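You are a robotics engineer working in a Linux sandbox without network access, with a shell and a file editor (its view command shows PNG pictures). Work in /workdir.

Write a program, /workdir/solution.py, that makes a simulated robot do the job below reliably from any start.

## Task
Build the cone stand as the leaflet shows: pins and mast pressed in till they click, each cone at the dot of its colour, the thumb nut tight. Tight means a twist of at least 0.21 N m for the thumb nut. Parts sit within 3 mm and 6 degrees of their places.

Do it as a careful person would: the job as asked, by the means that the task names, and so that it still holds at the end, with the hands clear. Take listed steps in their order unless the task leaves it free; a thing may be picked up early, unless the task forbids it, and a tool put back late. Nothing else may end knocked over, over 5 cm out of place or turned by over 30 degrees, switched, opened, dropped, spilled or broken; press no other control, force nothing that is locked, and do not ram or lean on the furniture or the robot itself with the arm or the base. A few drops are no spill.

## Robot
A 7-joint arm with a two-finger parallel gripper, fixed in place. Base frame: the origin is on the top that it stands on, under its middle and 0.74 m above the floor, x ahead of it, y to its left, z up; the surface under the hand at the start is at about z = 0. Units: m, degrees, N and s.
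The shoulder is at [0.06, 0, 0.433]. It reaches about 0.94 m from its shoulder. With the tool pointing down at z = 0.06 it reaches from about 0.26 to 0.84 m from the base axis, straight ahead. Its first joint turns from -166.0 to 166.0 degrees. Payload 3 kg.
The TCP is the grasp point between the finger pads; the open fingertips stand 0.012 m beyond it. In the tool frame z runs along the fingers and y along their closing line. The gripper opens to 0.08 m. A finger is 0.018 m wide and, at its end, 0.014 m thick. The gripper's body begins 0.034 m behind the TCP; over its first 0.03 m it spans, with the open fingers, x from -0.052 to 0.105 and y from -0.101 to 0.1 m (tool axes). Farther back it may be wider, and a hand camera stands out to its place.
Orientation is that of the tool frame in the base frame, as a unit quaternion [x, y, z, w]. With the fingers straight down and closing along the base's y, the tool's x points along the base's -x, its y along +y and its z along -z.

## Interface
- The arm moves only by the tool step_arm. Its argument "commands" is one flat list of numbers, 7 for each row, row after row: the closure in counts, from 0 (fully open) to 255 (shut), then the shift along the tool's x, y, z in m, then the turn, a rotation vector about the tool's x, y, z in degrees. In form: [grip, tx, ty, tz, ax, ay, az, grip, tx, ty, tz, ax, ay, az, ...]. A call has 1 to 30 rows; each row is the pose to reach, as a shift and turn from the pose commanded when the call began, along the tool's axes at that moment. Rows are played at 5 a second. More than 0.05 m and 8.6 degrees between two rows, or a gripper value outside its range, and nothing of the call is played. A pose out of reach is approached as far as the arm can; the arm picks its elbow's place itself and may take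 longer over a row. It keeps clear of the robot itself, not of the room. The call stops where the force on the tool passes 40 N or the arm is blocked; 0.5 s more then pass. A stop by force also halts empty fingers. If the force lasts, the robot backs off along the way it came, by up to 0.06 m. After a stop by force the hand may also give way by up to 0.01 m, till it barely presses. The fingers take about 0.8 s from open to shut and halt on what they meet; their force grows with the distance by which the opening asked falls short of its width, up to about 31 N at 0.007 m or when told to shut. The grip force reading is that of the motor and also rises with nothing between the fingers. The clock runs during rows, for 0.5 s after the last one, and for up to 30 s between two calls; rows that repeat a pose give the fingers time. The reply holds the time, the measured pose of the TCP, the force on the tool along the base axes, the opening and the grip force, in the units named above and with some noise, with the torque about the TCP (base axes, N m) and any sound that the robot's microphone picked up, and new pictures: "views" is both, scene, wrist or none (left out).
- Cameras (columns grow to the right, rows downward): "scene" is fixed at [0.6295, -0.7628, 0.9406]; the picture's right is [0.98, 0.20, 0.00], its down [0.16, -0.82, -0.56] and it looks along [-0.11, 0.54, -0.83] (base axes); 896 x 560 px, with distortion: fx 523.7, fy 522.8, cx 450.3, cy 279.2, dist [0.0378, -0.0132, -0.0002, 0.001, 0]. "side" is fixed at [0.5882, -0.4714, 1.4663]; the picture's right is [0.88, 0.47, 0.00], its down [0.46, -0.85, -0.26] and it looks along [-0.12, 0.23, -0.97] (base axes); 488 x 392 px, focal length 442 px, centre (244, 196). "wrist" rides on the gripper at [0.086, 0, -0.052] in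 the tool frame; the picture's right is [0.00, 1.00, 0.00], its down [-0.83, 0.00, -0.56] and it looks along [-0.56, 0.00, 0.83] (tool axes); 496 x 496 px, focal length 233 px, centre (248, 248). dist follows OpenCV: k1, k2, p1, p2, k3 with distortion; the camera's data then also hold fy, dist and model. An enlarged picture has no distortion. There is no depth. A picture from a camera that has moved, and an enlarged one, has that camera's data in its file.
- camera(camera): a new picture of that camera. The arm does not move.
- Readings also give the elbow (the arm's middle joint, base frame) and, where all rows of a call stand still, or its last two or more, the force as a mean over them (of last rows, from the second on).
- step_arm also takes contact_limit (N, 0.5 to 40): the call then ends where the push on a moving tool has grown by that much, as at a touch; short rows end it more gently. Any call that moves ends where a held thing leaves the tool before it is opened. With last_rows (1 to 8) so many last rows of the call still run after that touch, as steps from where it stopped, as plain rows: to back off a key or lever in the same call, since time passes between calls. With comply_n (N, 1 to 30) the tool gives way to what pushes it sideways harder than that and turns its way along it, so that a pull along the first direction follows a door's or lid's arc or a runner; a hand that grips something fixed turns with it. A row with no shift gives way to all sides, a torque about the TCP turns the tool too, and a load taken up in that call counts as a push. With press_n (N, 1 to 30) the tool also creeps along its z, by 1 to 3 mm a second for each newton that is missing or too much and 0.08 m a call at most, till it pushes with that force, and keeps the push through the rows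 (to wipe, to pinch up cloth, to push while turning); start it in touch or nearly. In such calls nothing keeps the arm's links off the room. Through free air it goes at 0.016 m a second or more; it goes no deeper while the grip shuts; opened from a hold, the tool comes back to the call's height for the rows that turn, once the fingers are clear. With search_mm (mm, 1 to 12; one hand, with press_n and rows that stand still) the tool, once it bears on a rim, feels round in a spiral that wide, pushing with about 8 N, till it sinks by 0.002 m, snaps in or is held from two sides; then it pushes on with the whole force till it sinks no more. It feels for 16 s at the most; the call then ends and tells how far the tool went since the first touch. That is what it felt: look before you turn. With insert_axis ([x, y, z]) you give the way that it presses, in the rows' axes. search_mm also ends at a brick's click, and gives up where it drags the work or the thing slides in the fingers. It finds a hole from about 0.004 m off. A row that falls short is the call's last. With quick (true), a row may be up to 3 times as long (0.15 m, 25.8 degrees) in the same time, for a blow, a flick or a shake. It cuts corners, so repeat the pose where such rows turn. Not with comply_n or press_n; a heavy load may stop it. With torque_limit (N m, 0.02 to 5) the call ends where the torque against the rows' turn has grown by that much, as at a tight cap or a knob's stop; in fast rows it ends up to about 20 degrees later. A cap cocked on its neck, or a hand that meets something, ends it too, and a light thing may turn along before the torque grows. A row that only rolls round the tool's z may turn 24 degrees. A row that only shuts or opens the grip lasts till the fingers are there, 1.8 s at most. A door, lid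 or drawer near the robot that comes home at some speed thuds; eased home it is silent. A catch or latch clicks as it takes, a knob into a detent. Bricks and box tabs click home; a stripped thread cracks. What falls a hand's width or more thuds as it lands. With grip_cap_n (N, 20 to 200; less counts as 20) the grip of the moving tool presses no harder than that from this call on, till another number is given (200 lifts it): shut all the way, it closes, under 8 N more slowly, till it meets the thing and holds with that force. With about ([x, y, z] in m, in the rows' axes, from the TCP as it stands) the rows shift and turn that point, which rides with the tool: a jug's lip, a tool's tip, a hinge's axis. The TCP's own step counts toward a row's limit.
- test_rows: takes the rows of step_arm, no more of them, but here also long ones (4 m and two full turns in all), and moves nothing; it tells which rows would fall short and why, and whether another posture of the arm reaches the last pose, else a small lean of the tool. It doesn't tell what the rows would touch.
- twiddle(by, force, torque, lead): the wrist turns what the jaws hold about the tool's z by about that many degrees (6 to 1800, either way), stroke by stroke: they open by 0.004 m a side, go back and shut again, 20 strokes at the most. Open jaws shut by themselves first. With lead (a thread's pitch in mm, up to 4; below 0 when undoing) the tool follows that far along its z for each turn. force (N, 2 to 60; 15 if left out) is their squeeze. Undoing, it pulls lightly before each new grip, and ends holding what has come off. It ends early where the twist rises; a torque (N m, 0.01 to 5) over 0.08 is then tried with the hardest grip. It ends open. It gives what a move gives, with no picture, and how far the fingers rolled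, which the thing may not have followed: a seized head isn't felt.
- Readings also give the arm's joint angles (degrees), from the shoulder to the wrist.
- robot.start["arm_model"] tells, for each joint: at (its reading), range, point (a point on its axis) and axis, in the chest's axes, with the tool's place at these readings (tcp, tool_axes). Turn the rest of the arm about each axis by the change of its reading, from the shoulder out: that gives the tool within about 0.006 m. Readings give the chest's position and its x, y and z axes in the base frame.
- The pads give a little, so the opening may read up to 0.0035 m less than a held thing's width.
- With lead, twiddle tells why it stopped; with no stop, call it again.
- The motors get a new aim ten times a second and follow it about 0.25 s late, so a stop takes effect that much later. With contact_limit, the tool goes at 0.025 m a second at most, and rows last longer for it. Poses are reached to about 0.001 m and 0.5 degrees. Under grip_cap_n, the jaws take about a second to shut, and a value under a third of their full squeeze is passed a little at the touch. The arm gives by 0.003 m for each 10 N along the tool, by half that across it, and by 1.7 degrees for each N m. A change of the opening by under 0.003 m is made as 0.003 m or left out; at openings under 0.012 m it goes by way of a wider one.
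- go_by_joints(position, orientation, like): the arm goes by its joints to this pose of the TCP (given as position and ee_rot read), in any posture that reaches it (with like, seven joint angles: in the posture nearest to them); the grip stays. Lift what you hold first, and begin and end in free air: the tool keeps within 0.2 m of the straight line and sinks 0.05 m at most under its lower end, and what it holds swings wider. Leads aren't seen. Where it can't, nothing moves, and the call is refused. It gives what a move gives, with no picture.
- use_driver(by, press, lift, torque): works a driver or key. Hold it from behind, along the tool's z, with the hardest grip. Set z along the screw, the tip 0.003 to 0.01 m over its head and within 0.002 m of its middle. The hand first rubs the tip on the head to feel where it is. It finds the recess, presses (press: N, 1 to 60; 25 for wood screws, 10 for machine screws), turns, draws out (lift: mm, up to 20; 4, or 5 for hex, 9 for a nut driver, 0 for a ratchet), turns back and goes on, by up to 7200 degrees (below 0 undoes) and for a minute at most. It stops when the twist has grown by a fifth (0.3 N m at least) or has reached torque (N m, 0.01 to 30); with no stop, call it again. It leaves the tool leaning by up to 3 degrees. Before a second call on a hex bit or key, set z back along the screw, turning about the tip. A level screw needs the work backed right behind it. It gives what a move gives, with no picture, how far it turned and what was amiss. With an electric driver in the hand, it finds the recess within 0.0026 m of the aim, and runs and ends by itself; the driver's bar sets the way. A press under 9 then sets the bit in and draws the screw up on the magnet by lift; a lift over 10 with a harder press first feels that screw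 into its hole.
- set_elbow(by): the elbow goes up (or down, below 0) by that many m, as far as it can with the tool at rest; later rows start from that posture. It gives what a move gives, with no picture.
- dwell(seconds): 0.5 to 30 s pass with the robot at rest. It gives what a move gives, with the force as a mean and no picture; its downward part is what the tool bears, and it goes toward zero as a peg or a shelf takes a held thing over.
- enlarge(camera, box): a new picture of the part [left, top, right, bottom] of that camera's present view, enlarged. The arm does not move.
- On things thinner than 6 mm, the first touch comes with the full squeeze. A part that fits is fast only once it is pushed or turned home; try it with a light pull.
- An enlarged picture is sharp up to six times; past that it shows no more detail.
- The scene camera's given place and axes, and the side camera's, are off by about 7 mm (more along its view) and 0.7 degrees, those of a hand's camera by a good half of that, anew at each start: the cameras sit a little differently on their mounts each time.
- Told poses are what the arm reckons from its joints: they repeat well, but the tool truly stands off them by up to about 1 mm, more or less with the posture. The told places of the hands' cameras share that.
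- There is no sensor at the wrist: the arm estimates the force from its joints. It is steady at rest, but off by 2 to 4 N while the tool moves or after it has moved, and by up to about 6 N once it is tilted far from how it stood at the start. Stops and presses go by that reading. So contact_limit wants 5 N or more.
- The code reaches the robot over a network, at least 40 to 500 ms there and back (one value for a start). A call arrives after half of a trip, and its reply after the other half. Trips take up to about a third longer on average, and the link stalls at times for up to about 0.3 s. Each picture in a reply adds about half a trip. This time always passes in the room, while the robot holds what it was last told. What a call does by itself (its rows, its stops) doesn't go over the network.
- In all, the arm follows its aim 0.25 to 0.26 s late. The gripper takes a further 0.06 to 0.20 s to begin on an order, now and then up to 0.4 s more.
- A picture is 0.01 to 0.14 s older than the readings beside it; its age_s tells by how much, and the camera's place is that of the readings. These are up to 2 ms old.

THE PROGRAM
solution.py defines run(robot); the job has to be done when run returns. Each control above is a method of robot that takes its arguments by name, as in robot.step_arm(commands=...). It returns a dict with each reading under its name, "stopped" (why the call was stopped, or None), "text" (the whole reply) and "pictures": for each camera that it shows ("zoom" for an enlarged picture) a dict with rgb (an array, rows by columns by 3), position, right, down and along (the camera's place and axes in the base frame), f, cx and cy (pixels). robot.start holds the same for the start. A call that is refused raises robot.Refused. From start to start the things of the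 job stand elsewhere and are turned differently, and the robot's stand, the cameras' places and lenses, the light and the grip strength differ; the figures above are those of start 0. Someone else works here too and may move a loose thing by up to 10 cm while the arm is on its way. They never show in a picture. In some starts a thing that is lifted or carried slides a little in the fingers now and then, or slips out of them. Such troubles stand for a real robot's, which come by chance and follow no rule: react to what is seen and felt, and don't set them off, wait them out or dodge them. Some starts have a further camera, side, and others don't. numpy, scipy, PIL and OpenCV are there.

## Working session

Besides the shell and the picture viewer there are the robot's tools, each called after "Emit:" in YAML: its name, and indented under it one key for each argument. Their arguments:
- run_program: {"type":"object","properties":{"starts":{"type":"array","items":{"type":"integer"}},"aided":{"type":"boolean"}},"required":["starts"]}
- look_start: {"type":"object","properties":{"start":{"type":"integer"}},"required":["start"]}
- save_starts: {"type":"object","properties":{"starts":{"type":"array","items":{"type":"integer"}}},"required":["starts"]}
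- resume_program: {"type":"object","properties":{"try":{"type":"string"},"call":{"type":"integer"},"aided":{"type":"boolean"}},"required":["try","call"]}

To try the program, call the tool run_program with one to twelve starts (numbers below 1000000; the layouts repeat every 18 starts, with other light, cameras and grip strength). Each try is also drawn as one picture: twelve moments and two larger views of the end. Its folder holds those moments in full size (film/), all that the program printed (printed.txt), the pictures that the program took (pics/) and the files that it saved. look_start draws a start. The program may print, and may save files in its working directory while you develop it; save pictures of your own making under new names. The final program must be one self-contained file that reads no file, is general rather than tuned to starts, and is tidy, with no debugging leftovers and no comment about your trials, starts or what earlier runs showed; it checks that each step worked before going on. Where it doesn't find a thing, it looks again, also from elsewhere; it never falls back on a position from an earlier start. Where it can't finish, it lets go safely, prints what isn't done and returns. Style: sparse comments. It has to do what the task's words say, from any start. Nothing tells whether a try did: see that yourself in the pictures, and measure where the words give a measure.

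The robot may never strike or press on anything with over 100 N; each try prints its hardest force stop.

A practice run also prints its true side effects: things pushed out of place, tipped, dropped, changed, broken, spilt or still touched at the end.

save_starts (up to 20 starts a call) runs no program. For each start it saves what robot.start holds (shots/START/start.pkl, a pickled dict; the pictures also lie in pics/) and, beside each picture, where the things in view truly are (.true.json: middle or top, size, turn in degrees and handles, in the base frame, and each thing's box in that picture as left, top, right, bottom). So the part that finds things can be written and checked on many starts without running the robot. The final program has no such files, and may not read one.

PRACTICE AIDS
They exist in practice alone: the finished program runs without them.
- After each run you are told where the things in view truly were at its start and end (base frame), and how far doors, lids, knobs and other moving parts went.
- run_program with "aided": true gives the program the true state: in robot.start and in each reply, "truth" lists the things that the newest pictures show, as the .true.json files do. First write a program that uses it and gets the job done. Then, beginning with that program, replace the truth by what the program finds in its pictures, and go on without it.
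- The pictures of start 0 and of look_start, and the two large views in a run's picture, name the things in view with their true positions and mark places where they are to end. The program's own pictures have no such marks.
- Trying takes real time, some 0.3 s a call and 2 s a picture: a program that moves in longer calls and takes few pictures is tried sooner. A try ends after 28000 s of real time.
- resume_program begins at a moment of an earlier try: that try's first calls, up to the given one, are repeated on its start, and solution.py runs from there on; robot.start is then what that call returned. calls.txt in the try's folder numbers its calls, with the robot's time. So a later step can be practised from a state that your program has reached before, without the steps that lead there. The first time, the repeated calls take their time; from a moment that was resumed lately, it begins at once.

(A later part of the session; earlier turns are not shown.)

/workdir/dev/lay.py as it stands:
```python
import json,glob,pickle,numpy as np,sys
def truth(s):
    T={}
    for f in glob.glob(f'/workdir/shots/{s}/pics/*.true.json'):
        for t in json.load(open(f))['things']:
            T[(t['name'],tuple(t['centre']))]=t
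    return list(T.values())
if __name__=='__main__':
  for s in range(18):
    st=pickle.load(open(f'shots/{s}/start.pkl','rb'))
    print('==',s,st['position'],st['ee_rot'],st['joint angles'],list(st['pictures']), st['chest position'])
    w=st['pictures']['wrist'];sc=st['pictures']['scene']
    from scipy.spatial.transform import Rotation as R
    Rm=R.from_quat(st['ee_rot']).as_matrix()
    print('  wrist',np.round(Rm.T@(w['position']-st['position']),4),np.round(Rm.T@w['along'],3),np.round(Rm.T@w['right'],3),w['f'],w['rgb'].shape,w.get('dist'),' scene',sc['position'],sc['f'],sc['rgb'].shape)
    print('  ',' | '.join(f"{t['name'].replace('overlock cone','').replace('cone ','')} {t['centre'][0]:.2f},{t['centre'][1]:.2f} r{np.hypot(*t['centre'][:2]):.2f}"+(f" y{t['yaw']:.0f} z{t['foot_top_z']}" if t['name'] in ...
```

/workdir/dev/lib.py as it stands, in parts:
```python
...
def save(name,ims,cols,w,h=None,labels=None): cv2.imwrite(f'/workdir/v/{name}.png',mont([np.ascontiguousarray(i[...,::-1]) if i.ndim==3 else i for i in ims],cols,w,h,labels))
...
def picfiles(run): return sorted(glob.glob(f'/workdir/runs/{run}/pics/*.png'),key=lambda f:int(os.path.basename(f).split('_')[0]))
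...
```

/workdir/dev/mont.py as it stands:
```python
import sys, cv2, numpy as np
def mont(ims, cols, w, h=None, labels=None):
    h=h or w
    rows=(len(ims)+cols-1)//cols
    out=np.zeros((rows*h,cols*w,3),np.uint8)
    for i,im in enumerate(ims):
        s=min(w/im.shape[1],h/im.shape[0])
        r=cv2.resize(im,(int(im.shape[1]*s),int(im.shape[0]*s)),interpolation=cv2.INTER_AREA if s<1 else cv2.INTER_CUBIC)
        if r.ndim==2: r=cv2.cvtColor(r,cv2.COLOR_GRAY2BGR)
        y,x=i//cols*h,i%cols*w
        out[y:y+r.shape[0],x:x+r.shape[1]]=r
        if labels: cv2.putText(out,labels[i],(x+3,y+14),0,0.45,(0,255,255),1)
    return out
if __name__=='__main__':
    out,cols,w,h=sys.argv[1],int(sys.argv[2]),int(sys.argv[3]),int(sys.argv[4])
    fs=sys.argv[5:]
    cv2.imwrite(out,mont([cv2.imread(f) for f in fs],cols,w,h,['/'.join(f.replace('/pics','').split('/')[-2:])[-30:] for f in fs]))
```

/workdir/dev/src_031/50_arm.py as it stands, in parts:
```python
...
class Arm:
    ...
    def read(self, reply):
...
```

Emit:
run_program:
  starts: [3190,3228,3247,3266,3285,3304,3323,4001,4013,4010]

```text
start 3190: the program ran to its end; ended at 995 s after 610 calls; force stops 0; side effects: none; picture: runs/031_start3190/film.png
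truly, at the start (base frame, m): cone stand base middle [0.479, 0.24, 0.019], turned -9.0 degrees; cone seat middle [0.222, 0.202, 0.014], turned -81.0 degrees; yellow overlock cone middle [0.83, 0.156, 0.055], turned 59.0 degrees; cone seat middle [0.418, -0.063, 0.014], turned 127.0 degrees; green overlock cone middle [0.727, -0.014, 0.055], turned 69.0 degrees; cone seat middle [0.225, 0.38, 0.014], turned 38.0 degrees; red overlock cone middle [0.84, 0.289, 0.055], turned -22.0 degrees; cone seat middle [0.19, 0.493, 0.014], turned 1.0 degrees; blue overlock cone middle [0.709, 0.255, 0.055], turned -141.0 degrees; thread guide middle [0.404, 0.097, 0.01], turned 3.0 degrees; thick washer middle [0.572, 0.052, 0.004], turned 127.0 degrees; spool pin middle [0.06, 0.285, 0.055], turned 0.0 degrees; spool pin middle [0.1, 0.285, 0.055], turned 0.0 degrees; spool pin middle [0.14, 0.285, 0.055], turned 0.0 degrees; spool pin middle [0.18, 0.285, 0.055], turned 0.0 degrees; square mast middle [0.225, 0.285, 0.115], turned 0.0 degrees
truly, at the end (base frame, m): cone stand base middle [0.479, 0.24, 0.019], turned -9.0 degrees; cone seat middle [0.361, 0.246, 0.04], turned 53.0 degrees; yellow overlock cone middle [0.362, 0.247, 0.085], turned -115.0 degrees; cone seat middle [0.438, 0.234, 0.04], turned 171.0 degrees; green overlock cone middle [0.439, 0.234, 0.085], turned -15.0 degrees; cone seat middle [0.592, 0.211, 0.04], turned -90.0 degrees; red overlock cone middle [0.516, 0.222, 0.085], turned 133.0 degrees; cone seat middle [0.516, 0.222, 0.04], turned -119.0 degrees; blue overlock cone middle [0.593, 0.211, 0.085], turned -105.0 degrees; thread guide middle [0.481, 0.256, 0.2], turned -9.0 degrees; thick washer middle [0.485, 0.28, 0.214], turned -115.0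 degrees; spool pin middle [0.361, 0.246, 0.06], turned -114.0 degrees; spool pin middle [0.438, 0.234, 0.06], turned -113.0 degrees; spool pin middle [0.516, 0.222, 0.06], turned -114.0 degrees; spool pin middle [0.593, 0.21, 0.06], turned -144.0 degrees; square mast middle [0.485, 0.28, 0.12], turned -99.0 degrees
thumb nut: the arm was stopped on its way: the held thing left the tool; the commanded pose is now the measured one
The stand is built; the thumb nut bore a twist of 0.27 N m.

start 3228: the program ran to its end; ended at 989 s after 618 calls; force stops 0; side effects: none; picture: runs/031_start3228/film.png
truly, at the start (base frame, m): cone stand base middle [0.628, 0.005, 0.019], turned -160.0 degrees; cone seat middle [0.262, -0.062, 0.014], turned 145.0 degrees; yellow overlock cone middle [0.738, -0.488, 0.055], turned 65.0 degrees; cone seat middle [0.529, 0.176, 0.014], turned -44.0 degrees; green overlock cone middle [0.535, -0.457, 0.055], turned -155.0 degrees; cone seat middle [0.374, 0.344, 0.014], turned -92.0 degrees; red overlock cone middle [0.805, -0.437, 0.055], turned -62.0 degrees; cone seat middle [0.449, 0.207, 0.014], turned -53.0 degrees; blue overlock cone middle [0.795, -0.32, 0.055], turned 113.0 degrees; thread guide middle [0.449, -0.271, 0.01], turned 44.0 degrees; thick washer middle [0.39, -0.149, 0.004], turned 132.0 degrees; spool pin middle [0.244, 0.145, 0.055], turned -22.0 degrees; spool pin middle [0.281, 0.13, 0.055], turned -22.0 degrees; spool pin middle [0.318, 0.115, 0.055], turned -22.0 degrees; spool pin middle [0.355, 0.1, 0.055], turned -22.0 degrees; square mast middle [0.397, 0.083, 0.115], turned -22.0 degrees
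truly, at the end (base frame, m): cone stand base middle [0.628, 0.005, 0.019], turned -160.0 degrees; cone seat middle [0.734, 0.055, 0.04], turned -30.0 degrees; yellow overlock cone middle [0.734, 0.056, 0.085], turned 85.0 degrees; cone seat middle [0.587, 0.003, 0.04], turned -85.0 degrees; green overlock cone middle [0.661, 0.029, 0.085], turned 75.0 degrees; cone seat middle [0.661, 0.029, 0.04], turned 161.0 degrees; red overlock cone middle [0.587, 0.003, 0.085], turned 40.0 degrees; cone seat middle [0.514, -0.023, 0.04], turned 124.0 degrees; blue overlock cone middle [0.514, -0.023, 0.085], turned 140.0 degrees; thread guide middle [0.633, -0.011, 0.2], turned -161.0 degrees; thick washer middle [0.641, -0.034, 0.214], turned -96.0 degrees; spool pin middle [0.734, 0.055, 0.06], turned 71.0 degrees; spool pin middle [0.66, 0.029, 0.06], turned -42.0 degrees; square mast middle [0.641, -0.033, 0.12], turned 19.0 degrees; thumb nut middle [0.641, -0.033, 0.225], turned 80.0 degrees
The stand is built; the thumb nut bore a twist of 0.37 N m.

start 3247: the program ran to its end; ended at 1245 s after 661 calls; force stops 0; side effects: none; picture: runs/031_start3247/film.png
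truly, at the start (base frame, m): cone stand base middle [0.569, -0.127, 0.019], turned -44.0 degrees; cone seat middle [0.217, 0.042, 0.014], turned -9.0 degrees; yellow overlock cone middle [0.626, -0.51, 0.055], turned -22.0 degrees; cone seat middle [0.234, -0.22, 0.014], turned -115.0 degrees; green overlock cone middle [0.708, -0.436, 0.055], turned -173.0 degrees; cone seat middle [0.292, -0.051, 0.014], turned -146.0 degrees; red overlock cone middle [0.843, -0.36, 0.055], turned -173.0 degrees; cone seat middle [0.321, -0.16, 0.014], turned -94.0 degrees; blue overlock cone middle [0.615, -0.35, 0.055], turned -64.0 degrees; thread guide middle [0.366, -0.318, 0.01], turned -111.0 degrees; thick washer middle [0.482, -0.427, 0.004], turned -51.0 degrees; spool pin middle [0.334, 0.218, 0.055], turned -69.0 degrees; spool pin middle [0.348, 0.181, 0.055], turned -69.0 degrees; spool pin middle [0.362, 0.143, 0.055], turned -69.0 degrees; spool pin middle [0.376, 0.106, 0.055], turned -69.0 degrees; square mast middle [0.392, 0.064, 0.115], turned -69.0 degrees
truly, at the end (base frame, m): cone stand base middle [0.569, -0.127, 0.019], turned -44.0 degrees; cone seat middle [0.476, -0.055, 0.04], turned 7.0 degrees; yellow overlock cone middle [0.477, -0.054, 0.085], turned 144.0 degrees; cone seat middle [0.645, -0.217, 0.04], turned -62.0 degrees; green overlock cone middle [0.533, -0.109, 0.085], turned -7.0 degrees; cone seat middle [0.533, -0.109, 0.04], turned -138.0 degrees; red overlock cone middle [0.589, -0.163, 0.085], turned 24.0 degrees; cone seat middle [0.589, -0.163, 0.04], turned 100.0 degrees; blue overlock cone middle [0.645, -0.217, 0.085], turned -108.0 degrees; thread guide middle [0.58, -0.116, 0.2], turned -44.0 degrees; thick washer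 middle [0.597, -0.098, 0.214], turned -63.0 degrees; spool pin middle [0.476, -0.055, 0.06], turned -133.0 degrees; spool pin middle [0.532, -0.109, 0.06], turned -16.0 degrees; spool pin middle [0.588, -0.163, 0.06], turned -81.0 degrees; spool pin middle [0.645, -0.217, 0.06], turned 151.0 degrees; square mast middle [0.596, -0.098, 0.12], turned -134.0 degrees
pin: the arm was stopped on its way: the held thing left the tool; the commanded pose is now the measured one
seat: lifting it was stopped: stopped in row 8: the held thing left the tool; the commanded pose is now the measured one
The stand is built; the thumb nut bore a twist of 0.36 N m.

start 3266: the program ran to its end; ended at 1017 s after 572 calls; force stops 0; side effects: none; picture: runs/031_start3266/film.png
truly, at the start (base frame, m): cone stand base middle [0.496, 0.365, 0.019], turned -91.0 degrees; cone seat middle [0.259, 0.051, 0.014], turned -125.0 degrees; yellow overlock cone middle [0.902, 0.203, 0.055], turned 55.0 degrees; cone seat middle [0.343, 0.256, 0.014], turned 129.0 degrees; green overlock cone middle [0.701, 0.018, 0.055], turned 32.0 degrees; cone seat middle [0.432, 0.046, 0.014], turned 126.0 degrees; red overlock cone middle [0.736, 0.196, 0.055], turned -42.0 degrees; cone seat middle [0.221, 0.225, 0.014], turned 61.0 degrees; blue overlock cone middle [0.626, 0.301, 0.055], turned 42.0 degrees; thread guide middle [0.48, 0.146, 0.01], turned 0.0 degrees; thick washer middle [0.523, 0.02, 0.004], turned -11.0 degrees; spool pin middle [0.165, 0.459, 0.055], turned -9.0 degrees; spool pin middle [0.205, 0.453, 0.055], turned -9.0 degrees; spool pin middle [0.244, 0.447, 0.055], turned -9.0 degrees; spool pin middle [0.284, 0.441, 0.055], turned -9.0 degrees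; square mast middle [0.328, 0.434, 0.115], turned -9.0 degrees
truly, at the end (base frame, m): cone stand base middle [0.496, 0.365, 0.019], turned -91.0 degrees; cone seat middle [0.485, 0.404, 0.04], turned 162.0 degrees; yellow overlock cone middle [0.486, 0.482, 0.085], turned -135.0 degrees; cone seat middle [0.483, 0.248, 0.04], turned 152.0 degrees; green overlock cone middle [0.484, 0.404, 0.085], turned 72.0 degrees; cone seat middle [0.484, 0.326, 0.04], turned -31.0 degrees; red overlock cone middle [0.484, 0.326, 0.085], turned -28.0 degrees; cone seat middle [0.486, 0.482, 0.04], turned 52.0 degrees; blue overlock cone middle [0.483, 0.248, 0.085], turned -93.0 degrees; thread guide middle [0.512, 0.365, 0.2], turned -91.0 degrees; thick washer middle [0.537, 0.364, 0.214], turned 79.0 degrees; spool pin middle [0.485, 0.482, 0.06], turned 180.0 degrees; spool pin middle [0.485, 0.404, 0.06], turned 127.0 degrees; spool pin middle [0.484, 0.326, 0.06], turned 52.0 degrees; spool pin middle [0.483, 0.248, 0.06], turned 90.0 degrees; square mast middle [0.536, 0.365, 0.12], turned -91.0 degrees
The stand is built; the thumb nut bore a twist of 0.34 N m.

start 3285: the program ran to its end; ended at 1057 s after 622 calls; force stops 0; side effects: none; picture: runs/031_start3285/film.png
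truly, at the start (base frame, m): cone stand base middle [0.524, -0.171, 0.019], turned 135.0 degrees; cone seat middle [0.301, -0.291, 0.014], turned -150.0 degrees; yellow overlock cone middle [0.651, -0.534, 0.055], turned 27.0 degrees; cone seat middle [0.156, -0.31, 0.014], turned 35.0 degrees; green overlock cone middle [0.617, -0.395, 0.055], turned 36.0 degrees; cone seat middle [0.241, 0.057, 0.014], turned -49.0 degrees; red overlock cone middle [0.765, -0.413, 0.055], turned 97.0 degrees; cone seat middle [0.237, -0.083, 0.014], turned -159.0 degrees; blue overlock cone middle [0.69, -0.32, 0.055], turned 175.0 degrees; thread guide middle [0.372, -0.236, 0.01], turned -45.0 degrees; thick washer middle [0.588, -0.007, 0.004], turned 84.0 degrees; spool pin middle [0.238, 0.21, 0.055], turned -46.0 degrees; spool pin middle [0.266, 0.181, 0.055], turned -46.0 degrees; spool pin middle [0.294, 0.152, 0.055], turned -46.0 degrees; spool pin middle [0.321, 0.124, 0.055], turned -46.0 degrees; square mast middle [0.353, 0.091, 0.115], turned -46.0 degrees
truly, at the end (base frame, m): cone stand base middle [0.524, -0.171, 0.019], turned 135.0 degrees; cone seat middle [0.449, -0.08, 0.04], turned 0.0 degrees; yellow overlock cone middle [0.616, -0.244, 0.085], turned 42.0 degrees; cone seat middle [0.504, -0.135, 0.04], turned -86.0 degrees; green overlock cone middle [0.561, -0.19, 0.085], turned -68.0 degrees; cone seat middle [0.616, -0.244, 0.04], turned -41.0 degrees; red overlock cone middle [0.505, -0.135, 0.085], turned 89.0 degrees; cone seat middle [0.56, -0.189, 0.04], turned 39.0 degrees; blue overlock cone middle [0.449, -0.079, 0.085], turned -170.0 degrees; thread guide middle [0.512, -0.182, 0.2], turned 135.0 degrees; thick washer middle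 [0.495, -0.199, 0.214], turned -30.0 degrees; spool pin middle [0.615, -0.244, 0.06], turned -96.0 degrees; spool pin middle [0.56, -0.189, 0.06], turned -106.0 degrees; spool pin middle [0.504, -0.135, 0.06], turned 24.0 degrees; spool pin middle [0.449, -0.08, 0.06], turned -45.0 degrees; square mast middle [0.495, -0.199, 0.12], turned -135.0 degrees
seat: it is no longer where it was
The stand is built; the thumb nut bore a twist of 0.36 N m.

start 3304: the program ran to its end; ended at 956 s after 588 calls; force stops 0; side effects: none; picture: runs/031_start3304/film.png
truly, at the start (base frame, m): cone stand base middle [0.443, 0.45, 0.019], turned -89.0 degrees; cone seat middle [0.19, 0.193, 0.014], turned 35.0 degrees; yellow overlock cone middle [0.862, 0.261, 0.055], turned 121.0 degrees; cone seat middle [0.295, 0.037, 0.014], turned -165.0 degrees; green overlock cone middle [0.617, 0.327, 0.055], turned -85.0 degrees; cone seat middle [0.29, 0.4, 0.014], turned -128.0 degrees; red overlock cone middle [0.818, 0.362, 0.055], turned -71.0 degrees; cone seat middle [0.398, 0.077, 0.014], turned -77.0 degrees; blue overlock cone middle [0.725, 0.344, 0.055], turned 55.0 degrees; thread guide middle [0.603, 0.069, 0.01], turned -158.0 degrees; thick washer middle [0.384, 0.239, 0.004], turned -176.0 degrees; spool pin middle [0.033, 0.326, 0.055], turned 25.0 degrees; spool pin middle [0.07, 0.343, 0.055], turned 25.0 degrees; spool pin middle [0.106, 0.36, 0.055], turned 25.0 degrees; spool pin middle [0.142, 0.377, 0.055], turned 25.0 degrees; square mast middle [0.183, 0.396, 0.115], turned 25.0 degrees
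truly, at the end (base frame, m): cone stand base middle [0.443, 0.45, 0.019], turned -89.0 degrees; cone seat middle [0.428, 0.567, 0.04], turned -174.0 degrees; yellow overlock cone middle [0.429, 0.567, 0.085], turned 137.0 degrees; cone seat middle [0.431, 0.489, 0.04], turned 98.0 degrees; green overlock cone middle [0.43, 0.489, 0.085], turned -69.0 degrees; cone seat middle [0.432, 0.411, 0.04], turned 143.0 degrees; red overlock cone middle [0.432, 0.411, 0.085], turned -85.0 degrees; cone seat middle [0.435, 0.333, 0.04], turned -135.0 degrees; blue overlock cone middle [0.435, 0.333, 0.085], turned 101.0 degrees; thread guide middle [0.46, 0.451, 0.2], turned -89.0 degrees; thick washer middle [0.484, 0.451, 0.214], turned -131.0 degrees; spool pin middle [0.429, 0.567, 0.06], turned -169.0 degrees; spool pin middle [0.43, 0.489, 0.06], turned 44.0 degrees; spool pin middle [0.432, 0.411, 0.06], turned 54.0 degrees; spool pin middle [0.434, 0.333, 0.06], turned 92.0 degrees; square mast middle [0.483, 0.451, 0.12], turned -179.0 degrees
The stand is built; the thumb nut bore a twist of 0.27 N m.

start 3323: the program ran to its end; ended at 1115 s after 575 calls; force stops 0; side effects: none; picture: runs/031_start3323/film.png
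truly, at the start (base frame, m): cone stand base middle [0.451, 0.219, 0.019], turned -2.0 degrees; cone seat middle [0.13, 0.486, 0.014], turned -66.0 degrees; yellow overlock cone middle [0.798, 0.151, 0.055], turned 103.0 degrees; cone seat middle [0.465, 0.0, 0.014], turned -19.0 degrees; green overlock cone middle [0.706, 0.113, 0.055], turned 17.0 degrees; cone seat middle [0.173, 0.134, 0.014], turned -8.0 degrees; red overlock cone middle [0.861, 0.264, 0.055], turned -159.0 degrees; cone seat middle [0.34, 0.502, 0.014], turned -142.0 degrees; blue overlock cone middle [0.674, 0.248, 0.055], turned -10.0 degrees; thread guide middle [0.445, 0.091, 0.01], turned 2.0 degrees; thick washer middle [0.447, 0.353, 0.004], turned 94.0 degrees; spool pin middle [0.081, 0.288, 0.055], turned -5.0 degrees; spool pin middle [0.12, 0.285, 0.055], turned -5.0 degrees; spool pin middle [0.16, 0.282, 0.055], turned -5.0 degrees; spool pin middle [0.2, 0.278, 0.055], turned -5.0 degrees; square mast middle [0.245, 0.274, 0.115], turned -5.0 degrees
truly, at the end (base frame, m): cone stand base middle [0.451, 0.219, 0.019], turned -2.0 degrees; cone seat middle [0.412, 0.208, 0.04], turned 73.0 degrees; yellow overlock cone middle [0.334, 0.21, 0.085], turned -33.0 degrees; cone seat middle [0.568, 0.204, 0.04], turned -88.0 degrees; green overlock cone middle [0.413, 0.208, 0.085], turned 91.0 degrees; cone seat middle [0.334, 0.21, 0.04], turned -93.0 degrees; red overlock cone middle [0.49, 0.206, 0.085], turned 4.0 degrees; cone seat middle [0.49, 0.206, 0.04], turned 97.0 degrees; blue overlock cone middle [0.567, 0.204, 0.085], turned 124.0 degrees; thread guide middle [0.452, 0.235, 0.2], turned -2.0 degrees; thick washer middle [0.453, 0.259, 0.214], turned 114.0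 degrees; spool pin middle [0.334, 0.21, 0.06], turned -136.0 degrees; spool pin middle [0.412, 0.208, 0.06], turned -113.0 degrees; spool pin middle [0.49, 0.206, 0.06], turned -107.0 degrees; spool pin middle [0.568, 0.204, 0.06], turned -151.0 degrees; square mast middle [0.452, 0.259, 0.12], turned -91.0 degrees
The stand is built; the thumb nut bore a twist of 0.30 N m.

start 4001: the program ran to its end; ended at 1413 s after 901 calls; force stops 0; side effects: none; picture: runs/031_start4001/film.png
truly, at the start (base frame, m): cone stand base middle [0.543, -0.156, 0.019], turned -44.0 degrees; cone seat middle [0.272, 0.01, 0.014], turned -68.0 degrees; yellow overlock cone middle [0.638, -0.504, 0.055], turned -171.0 degrees; cone seat middle [0.204, -0.145, 0.014], turned -59.0 degrees; green overlock cone middle [0.707, -0.41, 0.055], turned -110.0 degrees; cone seat middle [0.601, 0.02, 0.014], turned 117.0 degrees; red overlock cone middle [0.726, -0.563, 0.055], turned 70.0 degrees; cone seat middle [0.348, -0.049, 0.014], turned 151.0 degrees; blue overlock cone middle [0.736, -0.296, 0.055], turned -142.0 degrees; thread guide middle [0.336, -0.308, 0.01], turned 74.0 degrees; thick washer middle [0.803, -0.373, 0.004], turned -114.0 degrees; spool pin middle [0.293, 0.174, 0.055], turned -27.0 degrees; spool pin middle [0.329, 0.156, 0.055], turned -27.0 degrees; spool pin middle [0.364, 0.138, 0.055], turned -27.0 degrees; spool pin middle [0.4, 0.12, 0.055], turned -27.0 degrees; square mast middle [0.44, 0.099, 0.115], turned -27.0 degrees
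truly, at the end (base frame, m): cone stand base middle [0.543, -0.156, 0.019], turned -44.0 degrees; cone seat middle [0.563, -0.192, 0.04], turned 94.0 degrees; yellow overlock cone middle [0.45, -0.085, 0.085], turned -5.0 degrees; cone seat middle [0.45, -0.084, 0.04], turned 92.0 degrees; green overlock cone middle [0.507, -0.139, 0.085], turned 123.0 degrees; cone seat middle [0.619, -0.246, 0.04], turned 73.0 degrees; red overlock cone middle [0.562, -0.193, 0.085], turned -94.0 degrees; cone seat middle [0.507, -0.138, 0.04], turned 144.0 degrees; blue overlock cone middle [0.619, -0.246, 0.085], turned 62.0 degrees; thread guide middle [0.554, -0.145, 0.2], turned -44.0 degrees; thick washer middle [0.571, -0.127, 0.214], turned 132.0 degrees; spool pin middle [0.45, -0.084, 0.06], turned 166.0 degrees; spool pin middle [0.506, -0.138, 0.06], turned -34.0 degrees; spool pin middle [0.563, -0.192, 0.06], turned -6.0 degrees; spool pin middle [0.619, -0.246, 0.06], turned -149.0 degrees; square mast middle [0.57, -0.127, 0.12], turned -44.0 degrees
blue cone: lifting it was stopped: stopped in row 8: the held thing left the tool; the commanded pose is now the measured one
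washer: it is not in its place
washer: it is no longer where it was
pin: it has slid in the fingers
pin: it did not click
The stand is built; the thumb nut bore a twist of 0.31 N m.

start 4013: the program ran to its end; ended at 1129 s after 709 calls; force stops 0; side effects: none; picture: runs/031_start4013/film.png
truly, at the start (base frame, m): cone stand base middle [0.49, 0.372, 0.019], turned -86.0 degrees; cone seat middle [0.453, -0.033, 0.014], turned -172.0 degrees; yellow overlock cone middle [0.874, 0.017, 0.055], turned 101.0 degrees; cone seat middle [0.355, -0.02, 0.014], turned 46.0 degrees; green overlock cone middle [0.579, 0.062, 0.055], turned -78.0 degrees; cone seat middle [0.121, 0.336, 0.014], turned -86.0 degrees; red overlock cone middle [0.877, 0.134, 0.055], turned -110.0 degrees; cone seat middle [0.222, 0.199, 0.014], turned 148.0 degrees; blue overlock cone middle [0.794, 0.31, 0.055], turned -15.0 degrees; thread guide middle [0.482, 0.154, 0.01], turned 1.0 degrees; thick washer middle [0.677, 0.18, 0.004], turned -52.0 degrees; spool pin middle [0.205, 0.376, 0.055], turned 4.0 degrees; spool pin middle [0.245, 0.379, 0.055], turned 4.0 degrees; spool pin middle [0.285, 0.382, 0.055], turned 4.0 degrees; spool pin middle [0.325, 0.384, 0.055], turned 4.0 degrees; square mast middle [0.37, 0.387, 0.115], turned 4.0 degrees
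truly, at the end (base frame, m): cone stand base middle [0.49, 0.372, 0.019], turned -86.0 degrees; cone seat middle [0.486, 0.255, 0.04], turned -136.0 degrees; yellow overlock cone middle [0.471, 0.489, 0.085], turned -61.0 degrees; cone seat middle [0.48, 0.332, 0.04], turned -37.0 degrees; green overlock cone middle [0.476, 0.41, 0.085], turned -119.0 degrees; cone seat middle [0.475, 0.409, 0.04], turned -82.0 degrees; red overlock cone middle [0.48, 0.333, 0.085], turned 0.0 degrees; cone seat middle [0.47, 0.488, 0.04], turned 157.0 degrees; blue overlock cone middle [0.486, 0.255, 0.085], turned 34.0 degrees; thread guide middle [0.506, 0.373, 0.2], turned -87.0 degrees; thick washer middle [0.53, 0.374, 0.214], turned 34.0 degrees; spool pin middle [0.475, 0.41, 0.06], turned -138.0 degrees; spool pin middle [0.48, 0.332, 0.06], turned 146.0 degrees; spool pin middle [0.485, 0.254, 0.06], turned 86.0 degrees; square mast middle [0.53, 0.374, 0.12], turned 4.0 degrees; thumb nut middle [0.53, 0.374, 0.225], turned -56.0 degrees
seat: lifting it was stopped: stopped in row 8: the held thing left the tool; the commanded pose is now the measured one
thumb nut: the arm was stopped on its way: the held thing left the tool; the commanded pose is now the measured one
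The stand is built; the thumb nut bore a twist of 0.37 N m.

start 4010: the program ran to its end; ended at 990 s after 575 calls; force stops 0; side effects: none; picture: runs/031_start4010/film.png
truly, at the start (base frame, m): cone stand base middle [0.538, 0.283, 0.019], turned 1.0 degrees; cone seat middle [0.262, 0.469, 0.014], turned 160.0 degrees; yellow overlock cone middle [0.912, 0.131, 0.055], turned -82.0 degrees; cone seat middle [0.411, 0.402, 0.014], turned -50.0 degrees; green overlock cone middle [0.778, 0.203, 0.055], turned 46.0 degrees; cone seat middle [0.198, 0.207, 0.014], turned -116.0 degrees; red overlock cone middle [0.885, 0.273, 0.055], turned -121.0 degrees; cone seat middle [0.332, -0.038, 0.014], turned -29.0 degrees; blue overlock cone middle [0.79, 0.304, 0.055], turned 134.0 degrees; thread guide middle [0.504, 0.135, 0.01], turned -13.0 degrees; thick washer middle [0.69, 0.106, 0.004], turned -118.0 degrees; spool pin middle [0.067, 0.336, 0.055], turned 1.0 degrees; spool pin middle [0.107, 0.337, 0.055], turned 1.0 degrees; spool pin middle [0.147, 0.337, 0.055], turned 1.0 degrees; spool pin middle [0.187, 0.338, 0.055], turned 1.0 degrees; square mast middle [0.232, 0.339, 0.115], turned 1.0 degrees
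truly, at the end (base frame, m): cone stand base middle [0.538, 0.283, 0.019], turned 1.0 degrees; cone seat middle [0.577, 0.272, 0.04], turned -56.0 degrees; yellow overlock cone middle [0.422, 0.269, 0.085], turned 114.0 degrees; cone seat middle [0.655, 0.274, 0.04], turned -132.0 degrees; green overlock cone middle [0.5, 0.27, 0.085], turned -179.0 degrees; cone seat middle [0.422, 0.268, 0.04], turned -2.0 degrees; red overlock cone middle [0.578, 0.272, 0.085], turned 53.0 degrees; cone seat middle [0.499, 0.27, 0.04], turned -163.0 degrees; blue overlock cone middle [0.655, 0.274, 0.085], turned -60.0 degrees; thread guide middle [0.538, 0.299, 0.2], turned 1.0 degrees; thick washer middle [0.538, 0.324, 0.214], turned -118.0 degrees; spool pin middle [0.421, 0.269, 0.06], turned -141.0 degrees; spool pin middle [0.499, 0.27, 0.06], turned 29.0 degrees; spool pin middle [0.577, 0.272, 0.06], turned -36.0 degrees; spool pin middle [0.655, 0.274, 0.06], turned -163.0 degrees; square mast middle [0.537, 0.323, 0.12], turned 1.0 degrees
The stand is built; the thumb nut bore a twist of 0.43 N m.
```

```bash
cd /workdir; cat dev/x_log.py | head -60; grep -h -o 'heard: .*' runs/02[0-3]*/texts.txt | cut -c1-90 | sed 's/[0-9.]\+/N/g' | sort | uniq -c | sort -rn | head; grep -l 'did not click' runs/*/printed.txt; grep -l 'slid in the' runs/*/printed.txt
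```

```text
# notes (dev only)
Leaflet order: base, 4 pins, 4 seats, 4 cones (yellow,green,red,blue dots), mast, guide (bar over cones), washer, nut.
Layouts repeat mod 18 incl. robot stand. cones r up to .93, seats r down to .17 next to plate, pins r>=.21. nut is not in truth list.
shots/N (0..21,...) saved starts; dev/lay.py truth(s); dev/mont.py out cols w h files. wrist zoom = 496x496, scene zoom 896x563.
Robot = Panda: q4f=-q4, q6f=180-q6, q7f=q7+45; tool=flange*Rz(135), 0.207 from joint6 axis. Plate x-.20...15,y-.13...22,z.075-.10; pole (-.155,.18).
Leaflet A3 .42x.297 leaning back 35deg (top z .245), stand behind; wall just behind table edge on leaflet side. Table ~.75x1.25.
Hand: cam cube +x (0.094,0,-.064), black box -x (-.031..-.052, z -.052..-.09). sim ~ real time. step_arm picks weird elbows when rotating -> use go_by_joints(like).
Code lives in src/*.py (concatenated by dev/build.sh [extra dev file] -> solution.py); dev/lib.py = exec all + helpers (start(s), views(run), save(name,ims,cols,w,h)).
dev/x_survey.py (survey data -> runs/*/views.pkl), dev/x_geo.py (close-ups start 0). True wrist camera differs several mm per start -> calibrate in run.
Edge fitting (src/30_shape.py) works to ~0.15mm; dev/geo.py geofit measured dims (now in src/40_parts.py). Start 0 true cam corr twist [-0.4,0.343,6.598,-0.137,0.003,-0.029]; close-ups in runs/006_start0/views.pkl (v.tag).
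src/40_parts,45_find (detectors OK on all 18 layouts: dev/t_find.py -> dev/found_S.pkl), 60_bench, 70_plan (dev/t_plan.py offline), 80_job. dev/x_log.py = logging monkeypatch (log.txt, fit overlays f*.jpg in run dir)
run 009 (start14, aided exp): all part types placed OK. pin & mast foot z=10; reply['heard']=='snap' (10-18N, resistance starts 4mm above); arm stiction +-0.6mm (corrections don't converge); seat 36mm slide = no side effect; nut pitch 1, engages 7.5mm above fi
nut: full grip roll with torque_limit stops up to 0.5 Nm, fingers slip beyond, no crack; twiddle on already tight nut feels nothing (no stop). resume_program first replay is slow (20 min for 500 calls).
run 012 (22,26,28,29,32,33,34,35 aided, full flow v1): 32,33 complete; 4 killed in survey; 26 go_by_joints refused; 29 no route; pins sometimes 1-2mm high after snap
wall is 20mm behind bench far edge (plane sweep); scene-camera edge is up to 50mm off -> refine with panoramas (far_edge).
real slide = ~20mm DOWN along gravity (cone, during lift). dev/ed.py sub/between helpers; dev/t_hold.py tests between_fingers
run 013 (900000/10/16, dev/x_drop.py): drop data runs/013*/dropNN.pkl (views,truth,name,last,things). real troubles: pin slip-out in lift, pin slide 27mm. 3 parallel ~ real time. cwd = runs/NNN_startS. 'out of reach' is NOT in reply['stopped'].
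run 014 (23,30,57,44,47,38 unaided, flow v2): 23,44,47,38 complete (38 one 50N stop); 30 arm blocked at first pin; 57 lying pin found but refit fails
run 014 detail: 38's nut most likely NOT tight (false torque_limit stop; torque reading wanders +-0.2 Nm when moving; needs ~2150deg) -> measure twist as static drop on release. layout 12: robot on bench centre line -> wall side from leaflet. lying pin looks r
run 015 (30,57,38): 30,38 complete; 57 all fitted (3 slip-outs handled) but twist test too short: nut is a 12-gon (opening 26.1..27.0), max finger torque .33-.45 only on rising phase. 38: false 'base moved' -> Assembly shape.
dev/x_inject.py = injected drops in full flow (plan by start//18%6), run those as aided so they are not counted as tries
run 016 (injected drops 108,127,148,168,187,207): 127,187 complete; failures = 'no grip fits' for fallen seat/nut/pins; guide 'does not stay still'
strip test: no crack at full grip 38N (0.6Nm); weak grip 25N still gives .31-.41. real slip-outs in ~50% of starts, mostly in lift

import pickle,os,time,traceback,resource
np.set_printoptions(precision=2,suppress=True,linewidth=200)
_L=open('log.txt','w');_N=[0,0];_A=[None];os.makedirs('fits',exist_ok=True);_T0=time.time()
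def log(*a): print(f'{_N[1]:4d}',*a,file=_L,flush=True)
log('CWD',os.getcwd())
def tw(t): return np.concatenate([pos(t)/MM,rotvec(rot(t))])
class _Spy:
    def __init__(s,r): s.r=r;s.start=r.start;s.Refused=r.Refused
    def __getattr__(s,n):
        f=getattr(s.r,n)
        def g(**k):
            try: r=f(**k)
            except s.Refused as e: log('REFUSED',n,e,np.round(k.get('like',0)),_A[0].joints);raise
            _N[1]+=1;o={a:b for a,b in k.items() if a not in('commands','position','orientation','like','camera','box','insert_axis')}
            extra={a:b for a,b in r.items() if a not in s.start and not a.startswith(('joints allow','stopped in')) and a not in('mean force','stopped','text','pictures','truth')}
            if 'position' in r and (o or r['stopped'] or extra or norm(r['wrist_force'])>8): log('   ',n,o,np.array(r['position'])/MM,'F',np.array(r.get('mean force',r['wrist_force'])),'op',round(r['opening']/MM,1),(r['stopped'] or '').replace('the force on the tool changed by as much as was asked','TOUCH').split('; the commanded')[0],extra or '')
            open('texts.txt','a').write(f'#{_N[1]} {n} {o}\n{r.get("text","")[:900]}\n')
            return r
        return g
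_ai=Arm.__init__
def _init(s,r): _ai(s,_Spy(r));_A[0]=s
Arm.__init__=_init
def _pack(v): return {**v.__dict__,'rgb':cv2.imencode('.png',v.rgb)[1],'hand':cv2.imencode('.png',v.hand.astype(np.uint8))[1],'tool':_A[0].tool,'opening':_A[0].opening}
def _keep(what,kind,v,guess,p,sc,hiding,pv):
    _N[0]+=1;im=v.rgb.copy();pts,_=showing(kind.shape,p,v,hiding)
    for u in v.project(apply(p,pts)): cv2.circle(im,tuple(int(round(c*16)) for c in u),12,(0,255,0),-1,cv2.LINE_AA,4)
    cv2.imwrite(f'fits/{_N[0]:03d}.jpg',im[...,::-1])
    pickle.dump((_pack(v),[kind.name],guess,p,[(h.pose,h.half,h.is_round) for h in hiding]),open(f'fits/{_N[0]:03d}.pkl','wb'))
    log('  fit',_N[0],what,kind.name,f'{sc:.2f} n{len(pts)}',tw(inv(pv)@p@inv(guess)@pv).round(1))
_settle=settle
def settle(kind,pose,views,hiding,*a,**k):
    p,sc=_settle(kind,pose,views,hiding,*a,**k)
    if views[0].size[0]<600: _keep('refit',kind,views[-1],pose,p,sc,hiding,frame(pos(pose)))
    return p,sc
_bf=between_fingers
def between_fingers(kind,pose,tool,view,hiding):
    p,sc=_bf(kind,pose,tool,view,hiding);_keep('hand',kind,view,pose,p,sc,hiding,tool)
    if norm(pos(p)-pos(pose))>.0025: log('SLID',kind.name,tw(inv(tool)@p@inv(pose)@tool).round(1))
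    return p,sc
_loc=Builder.locate
def _locate(s,st,v):
    r=_loc(s,st,v);t=st.thing;h=s.bench.hiding(t)
    _keep(f'home{int(r)}',t.kind,v,st.goal,t.pose,fit(t.kind.shape,t.pose,[v],[0]*6,None,h,(2,))[1],h,frame(pos(st.goal)));return r
Builder.locate=_locate
def _wrap(c,n,f):
    o=getattr(c,n)
    def g(s,*a,**k):
        log(n.upper(),f(s,*a));return o(s,*a,**k)
    setattr(c,n,g)
def _clock(s): return f"sim {s.arm.reply['clock']:.0f} real {time.time()-_T0:.0f} cpu {time.process_time():.0f} rss {resource.getrusage(resource.RUSAGE_SELF).ru_maxrss//1024}"
def _state(b,tag): pickle.dump(dict(things=[(t.kind.name,t.pose,t.mounted,t.lost) for t in b.things],patch=(b.patch.pose,b.patch.half),wall=(b.fixed[0].pose,b.fixed[0].half),corr=b.arm.correction,gain=b.arm.gain,joints=b.arm.joints,tag=tag),open(f'fits/s{_N[1]:04d}.pkl','wb'));return ''
_wrap(Builder,'carry_out',lambda s,st:f'{st.thing.kind.name} {_clock(s)}'+_state(s.bench,s.bench.things.index(st.thing)))
_wrap(Builder,'finish',_clock)
_wrap(Builder,'lay_by',lambda s:'')
_wrap(Builder,'lay_down',lambda s:f'lean {s.hold().lean:.0f}')
_wrap(Builder,'sweep',lambda s,t:f'{t.kind.name} {t.points.mean(0)/MM}'+_state(s.bench,s.bench.things.index(t)))
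_sk=Bench.seek
def _seek(s,t):
    _sk(s,t);log('FOUND',t.kind.name,t.points.mean(0)/MM,f'tilt {tilt_of(t.pose):.0f}')
    163 heard: snap
      5 heard: thud
runs/031_start4001/printed.txt
runs/031_start4001/printed.txt
```

```bash
cd /workdir && awk '{printf "%s:%s:%s ", $1,$2,substr($4,1,2)} NR%20==0{print ""}' runs/031_start4001/calls.txt | sed -n 12,28p; grep -n dwell runs/031_start4001/calls.txt; python - <<'E'
exec(open('/workdir/dev/lib.py').read())
R=[r for r in sorted(os.listdir('runs')) if r.startswith('031')]
ims=[cv2.imread([f for f in picfiles(r) if 'zoom' in f][-1])[...,::-1] for r in R]
save('nuts',ims,5,280,labels=[r[9:] for r in R])
ims=[cv2.imread(f'runs/{r}/film.png')[600:920,800:1120,::-1] for r in R]
save('ends',ims,5,320,labels=[r[9:] for r in R])
E
```

```text
221:290.3:en 222:292.4:go 223:293.3:st 224:293.4:ca 225:293.5:en 226:293.7:en 227:293.9:en 228:294.0:en 229:294.2:en 230:294.3:en 231:301.4:go 232:302.2:st 233:302.4:ca 234:307.1:go 235:308.4:go 236:309.2:st 237:309.3:en 238:311.0:dw 239:311.1:en 240:315.1:go 
241:316.4:go 242:317.2:st 243:317.3:en 244:319.0:go 245:319.8:st 246:319.9:en 247:321.3:go 248:322.1:st 249:322.2:ca 250:322.4:en 251:322.6:en 252:322.7:en 253:322.9:en 254:323.0:en 255:323.2:en 256:325.0:go 257:325.8:st 258:325.9:ca 259:326.1:en 260:326.2:en 
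261:326.4:en 262:326.6:en 263:326.7:en 264:326.9:en 265:329.4:go 266:330.2:st 267:330.3:ca 268:330.4:en 269:330.6:en 270:330.8:en 271:330.9:en 272:331.1:en 273:331.2:en 274:338.4:go 275:339.2:st 276:339.3:ca 277:341.8:go 278:342.6:st 279:342.7:en 280:344.0:st 
281:344.1:en 282:348.2:st 283:349.4:st 284:351.6:st 285:351.7:en 286:353.7:go 287:358.2:go 288:359.1:st 289:359.1:en 290:361.0:st 291:361.1:en 292:362.4:st 293:363.6:st 294:365.4:st 295:367.0:st 296:367.1:en 297:372.0:go 298:372.8:st 299:372.9:ca 300:378.6:go 
301:379.4:st 302:379.6:en 303:380.6:st 304:380.7:en 305:384.2:st 306:385.6:st 307:387.6:st 308:387.7:en 309:391.0:go 310:394.0:go 311:395.7:go 312:396.5:st 313:396.6:en 314:396.8:en 315:397.1:en 316:399.0:st 317:399.1:en 318:399.3:en 319:399.6:en 320:400.9:st 
321:403.3:st 322:404.5:st 323:405.7:st 324:406.9:st 325:407.9:st 326:409.6:st 327:411.4:st 328:411.4:en 329:414.0:go 330:415.8:go 331:416.6:st 332:416.7:ca 333:423.0:go 334:423.8:st 335:423.9:en 336:424.9:st 337:425.1:en 338:428.5:st 339:430.0:st 340:432.1:st 
341:432.1:en 342:434.9:go 343:436.9:go 344:438.7:go 345:439.5:st 346:439.6:en 347:439.8:en 348:440.2:en 349:442.7:st 350:442.8:en 351:443.0:en 352:443.4:en 353:445.2:st 354:447.6:st 355:448.8:st 356:450.0:st 357:451.2:st 358:452.2:st 359:453.6:st 360:455.4:st 
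361:455.5:en 362:457.8:go 363:458.6:st 364:458.7:ca 365:464.1:go 366:465.2:go 367:466.0:st 368:466.1:en 369:467.2:st 370:467.3:en 371:470.8:st 372:472.0:st 373:474.0:st 374:474.1:en 375:477.4:go 376:483.1:go 377:483.9:st 378:484.0:en 379:484.2:en 380:484.6:en 
381:489.8:go 382:490.6:st 383:490.7:en 384:490.9:en 385:491.3:en 386:493.9:st 387:494.0:en 388:494.1:en 389:494.6:en 390:495.9:st 391:498.1:st 392:499.3:st 393:500.5:st 394:501.8:st 395:502.9:st 396:504.1:st 397:505.4:st 398:506.6:st 399:507.8:st 400:509.0:st 
401:510.2:st 402:511.4:st 403:512.4:st 404:512.5:en 405:514.8:dw 406:516.8:st 407:516.9:en 408:518.8:go 409:519.6:st 410:519.7:en 411:519.8:en 412:520.3:en 413:522.8:st 414:522.9:en 415:523.0:en 416:523.5:en 417:525.3:st 418:527.7:st 419:528.9:st 420:530.1:st 
421:531.3:st 422:532.5:st 423:533.7:st 424:534.9:st 425:536.1:st 426:537.3:st 427:538.5:st 428:539.5:st 429:539.6:en 430:541.7:st 431:543.5:st 432:543.6:en 433:545.5:go 434:546.3:st 435:546.4:en 436:546.7:en 437:548.5:dw 438:553.5:go 439:554.4:st 440:554.5:en 
441:555.6:st 442:555.7:en 443:559.2:st 444:560.4:st 445:561.6:st 446:562.8:st 447:564.0:st 448:565.2:st 449:566.4:st 450:567.6:st 451:568.6:st 452:570.0:st 453:572.0:st 454:572.1:en 455:574.6:go 456:575.4:st 457:575.5:ca 458:580.1:go 459:581.5:go 460:582.3:st 
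461:582.4:en 462:583.7:st 463:583.8:en 464:587.9:st 465:589.3:st 466:591.5:st 467:591.6:en 468:594.8:go 469:598.0:go 470:598.8:st 471:598.9:en 472:599.0:en 473:599.5:en 474:601.8:st 475:601.9:en 476:602.1:en 477:602.5:en 478:603.8:st 479:606.1:st 480:607.3:st 
481:608.5:st 482:609.7:st 483:610.9:st 484:612.1:st 485:613.3:st 486:614.5:st 487:615.7:st 488:616.7:st 489:618.4:st 490:620.9:st 491:621.0:en 492:623.7:go 493:624.5:st 494:624.6:ca 495:628.0:go 496:628.9:st 497:629.0:en 498:630.3:st 499:630.4:en 500:634.5:st 
501:636.1:st 502:638.3:st 503:638.4:en 504:641.4:go 505:643.1:go 506:644.1:go 507:645.0:st 508:645.0:en 509:645.2:en 510:645.6:en 511:647.5:st 512:647.6:en 513:647.7:en 514:648.1:en 515:649.4:st 516:656.0:st 517:656.8:st 518:658.6:st 519:661.6:st 520:661.8:en 
521:663.9:go 522:664.7:st 523:664.8:ca 524:665.1:en 525:668.8:go 526:669.6:st 527:669.7:en 528:671.0:st 529:671.1:en 530:675.2:st 531:676.4:st 532:678.6:st 533:678.7:en 534:681.0:go 535:682.6:go 536:683.4:st 537:683.5:en 538:683.6:en 539:684.1:en 540:686.0:st 
541:686.1:en 542:686.3:en 543:686.8:en 544:688.0:st 545:692.4:st 546:693.7:st 547:696.1:st 548:696.2:en 549:698.1:go 550:698.9:st 551:699.0:ca 552:699.2:en 553:706.9:go 554:708.3:go 555:709.1:st 556:709.2:en 557:710.5:st 558:710.6:en 559:714.7:st 560:716.1:st 
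86:86 99.5 s dwell
196:196 277.6 s dwell
238:238 311.0 s dwell
405:405 514.8 s dwell
437:437 548.5 s dwell
```

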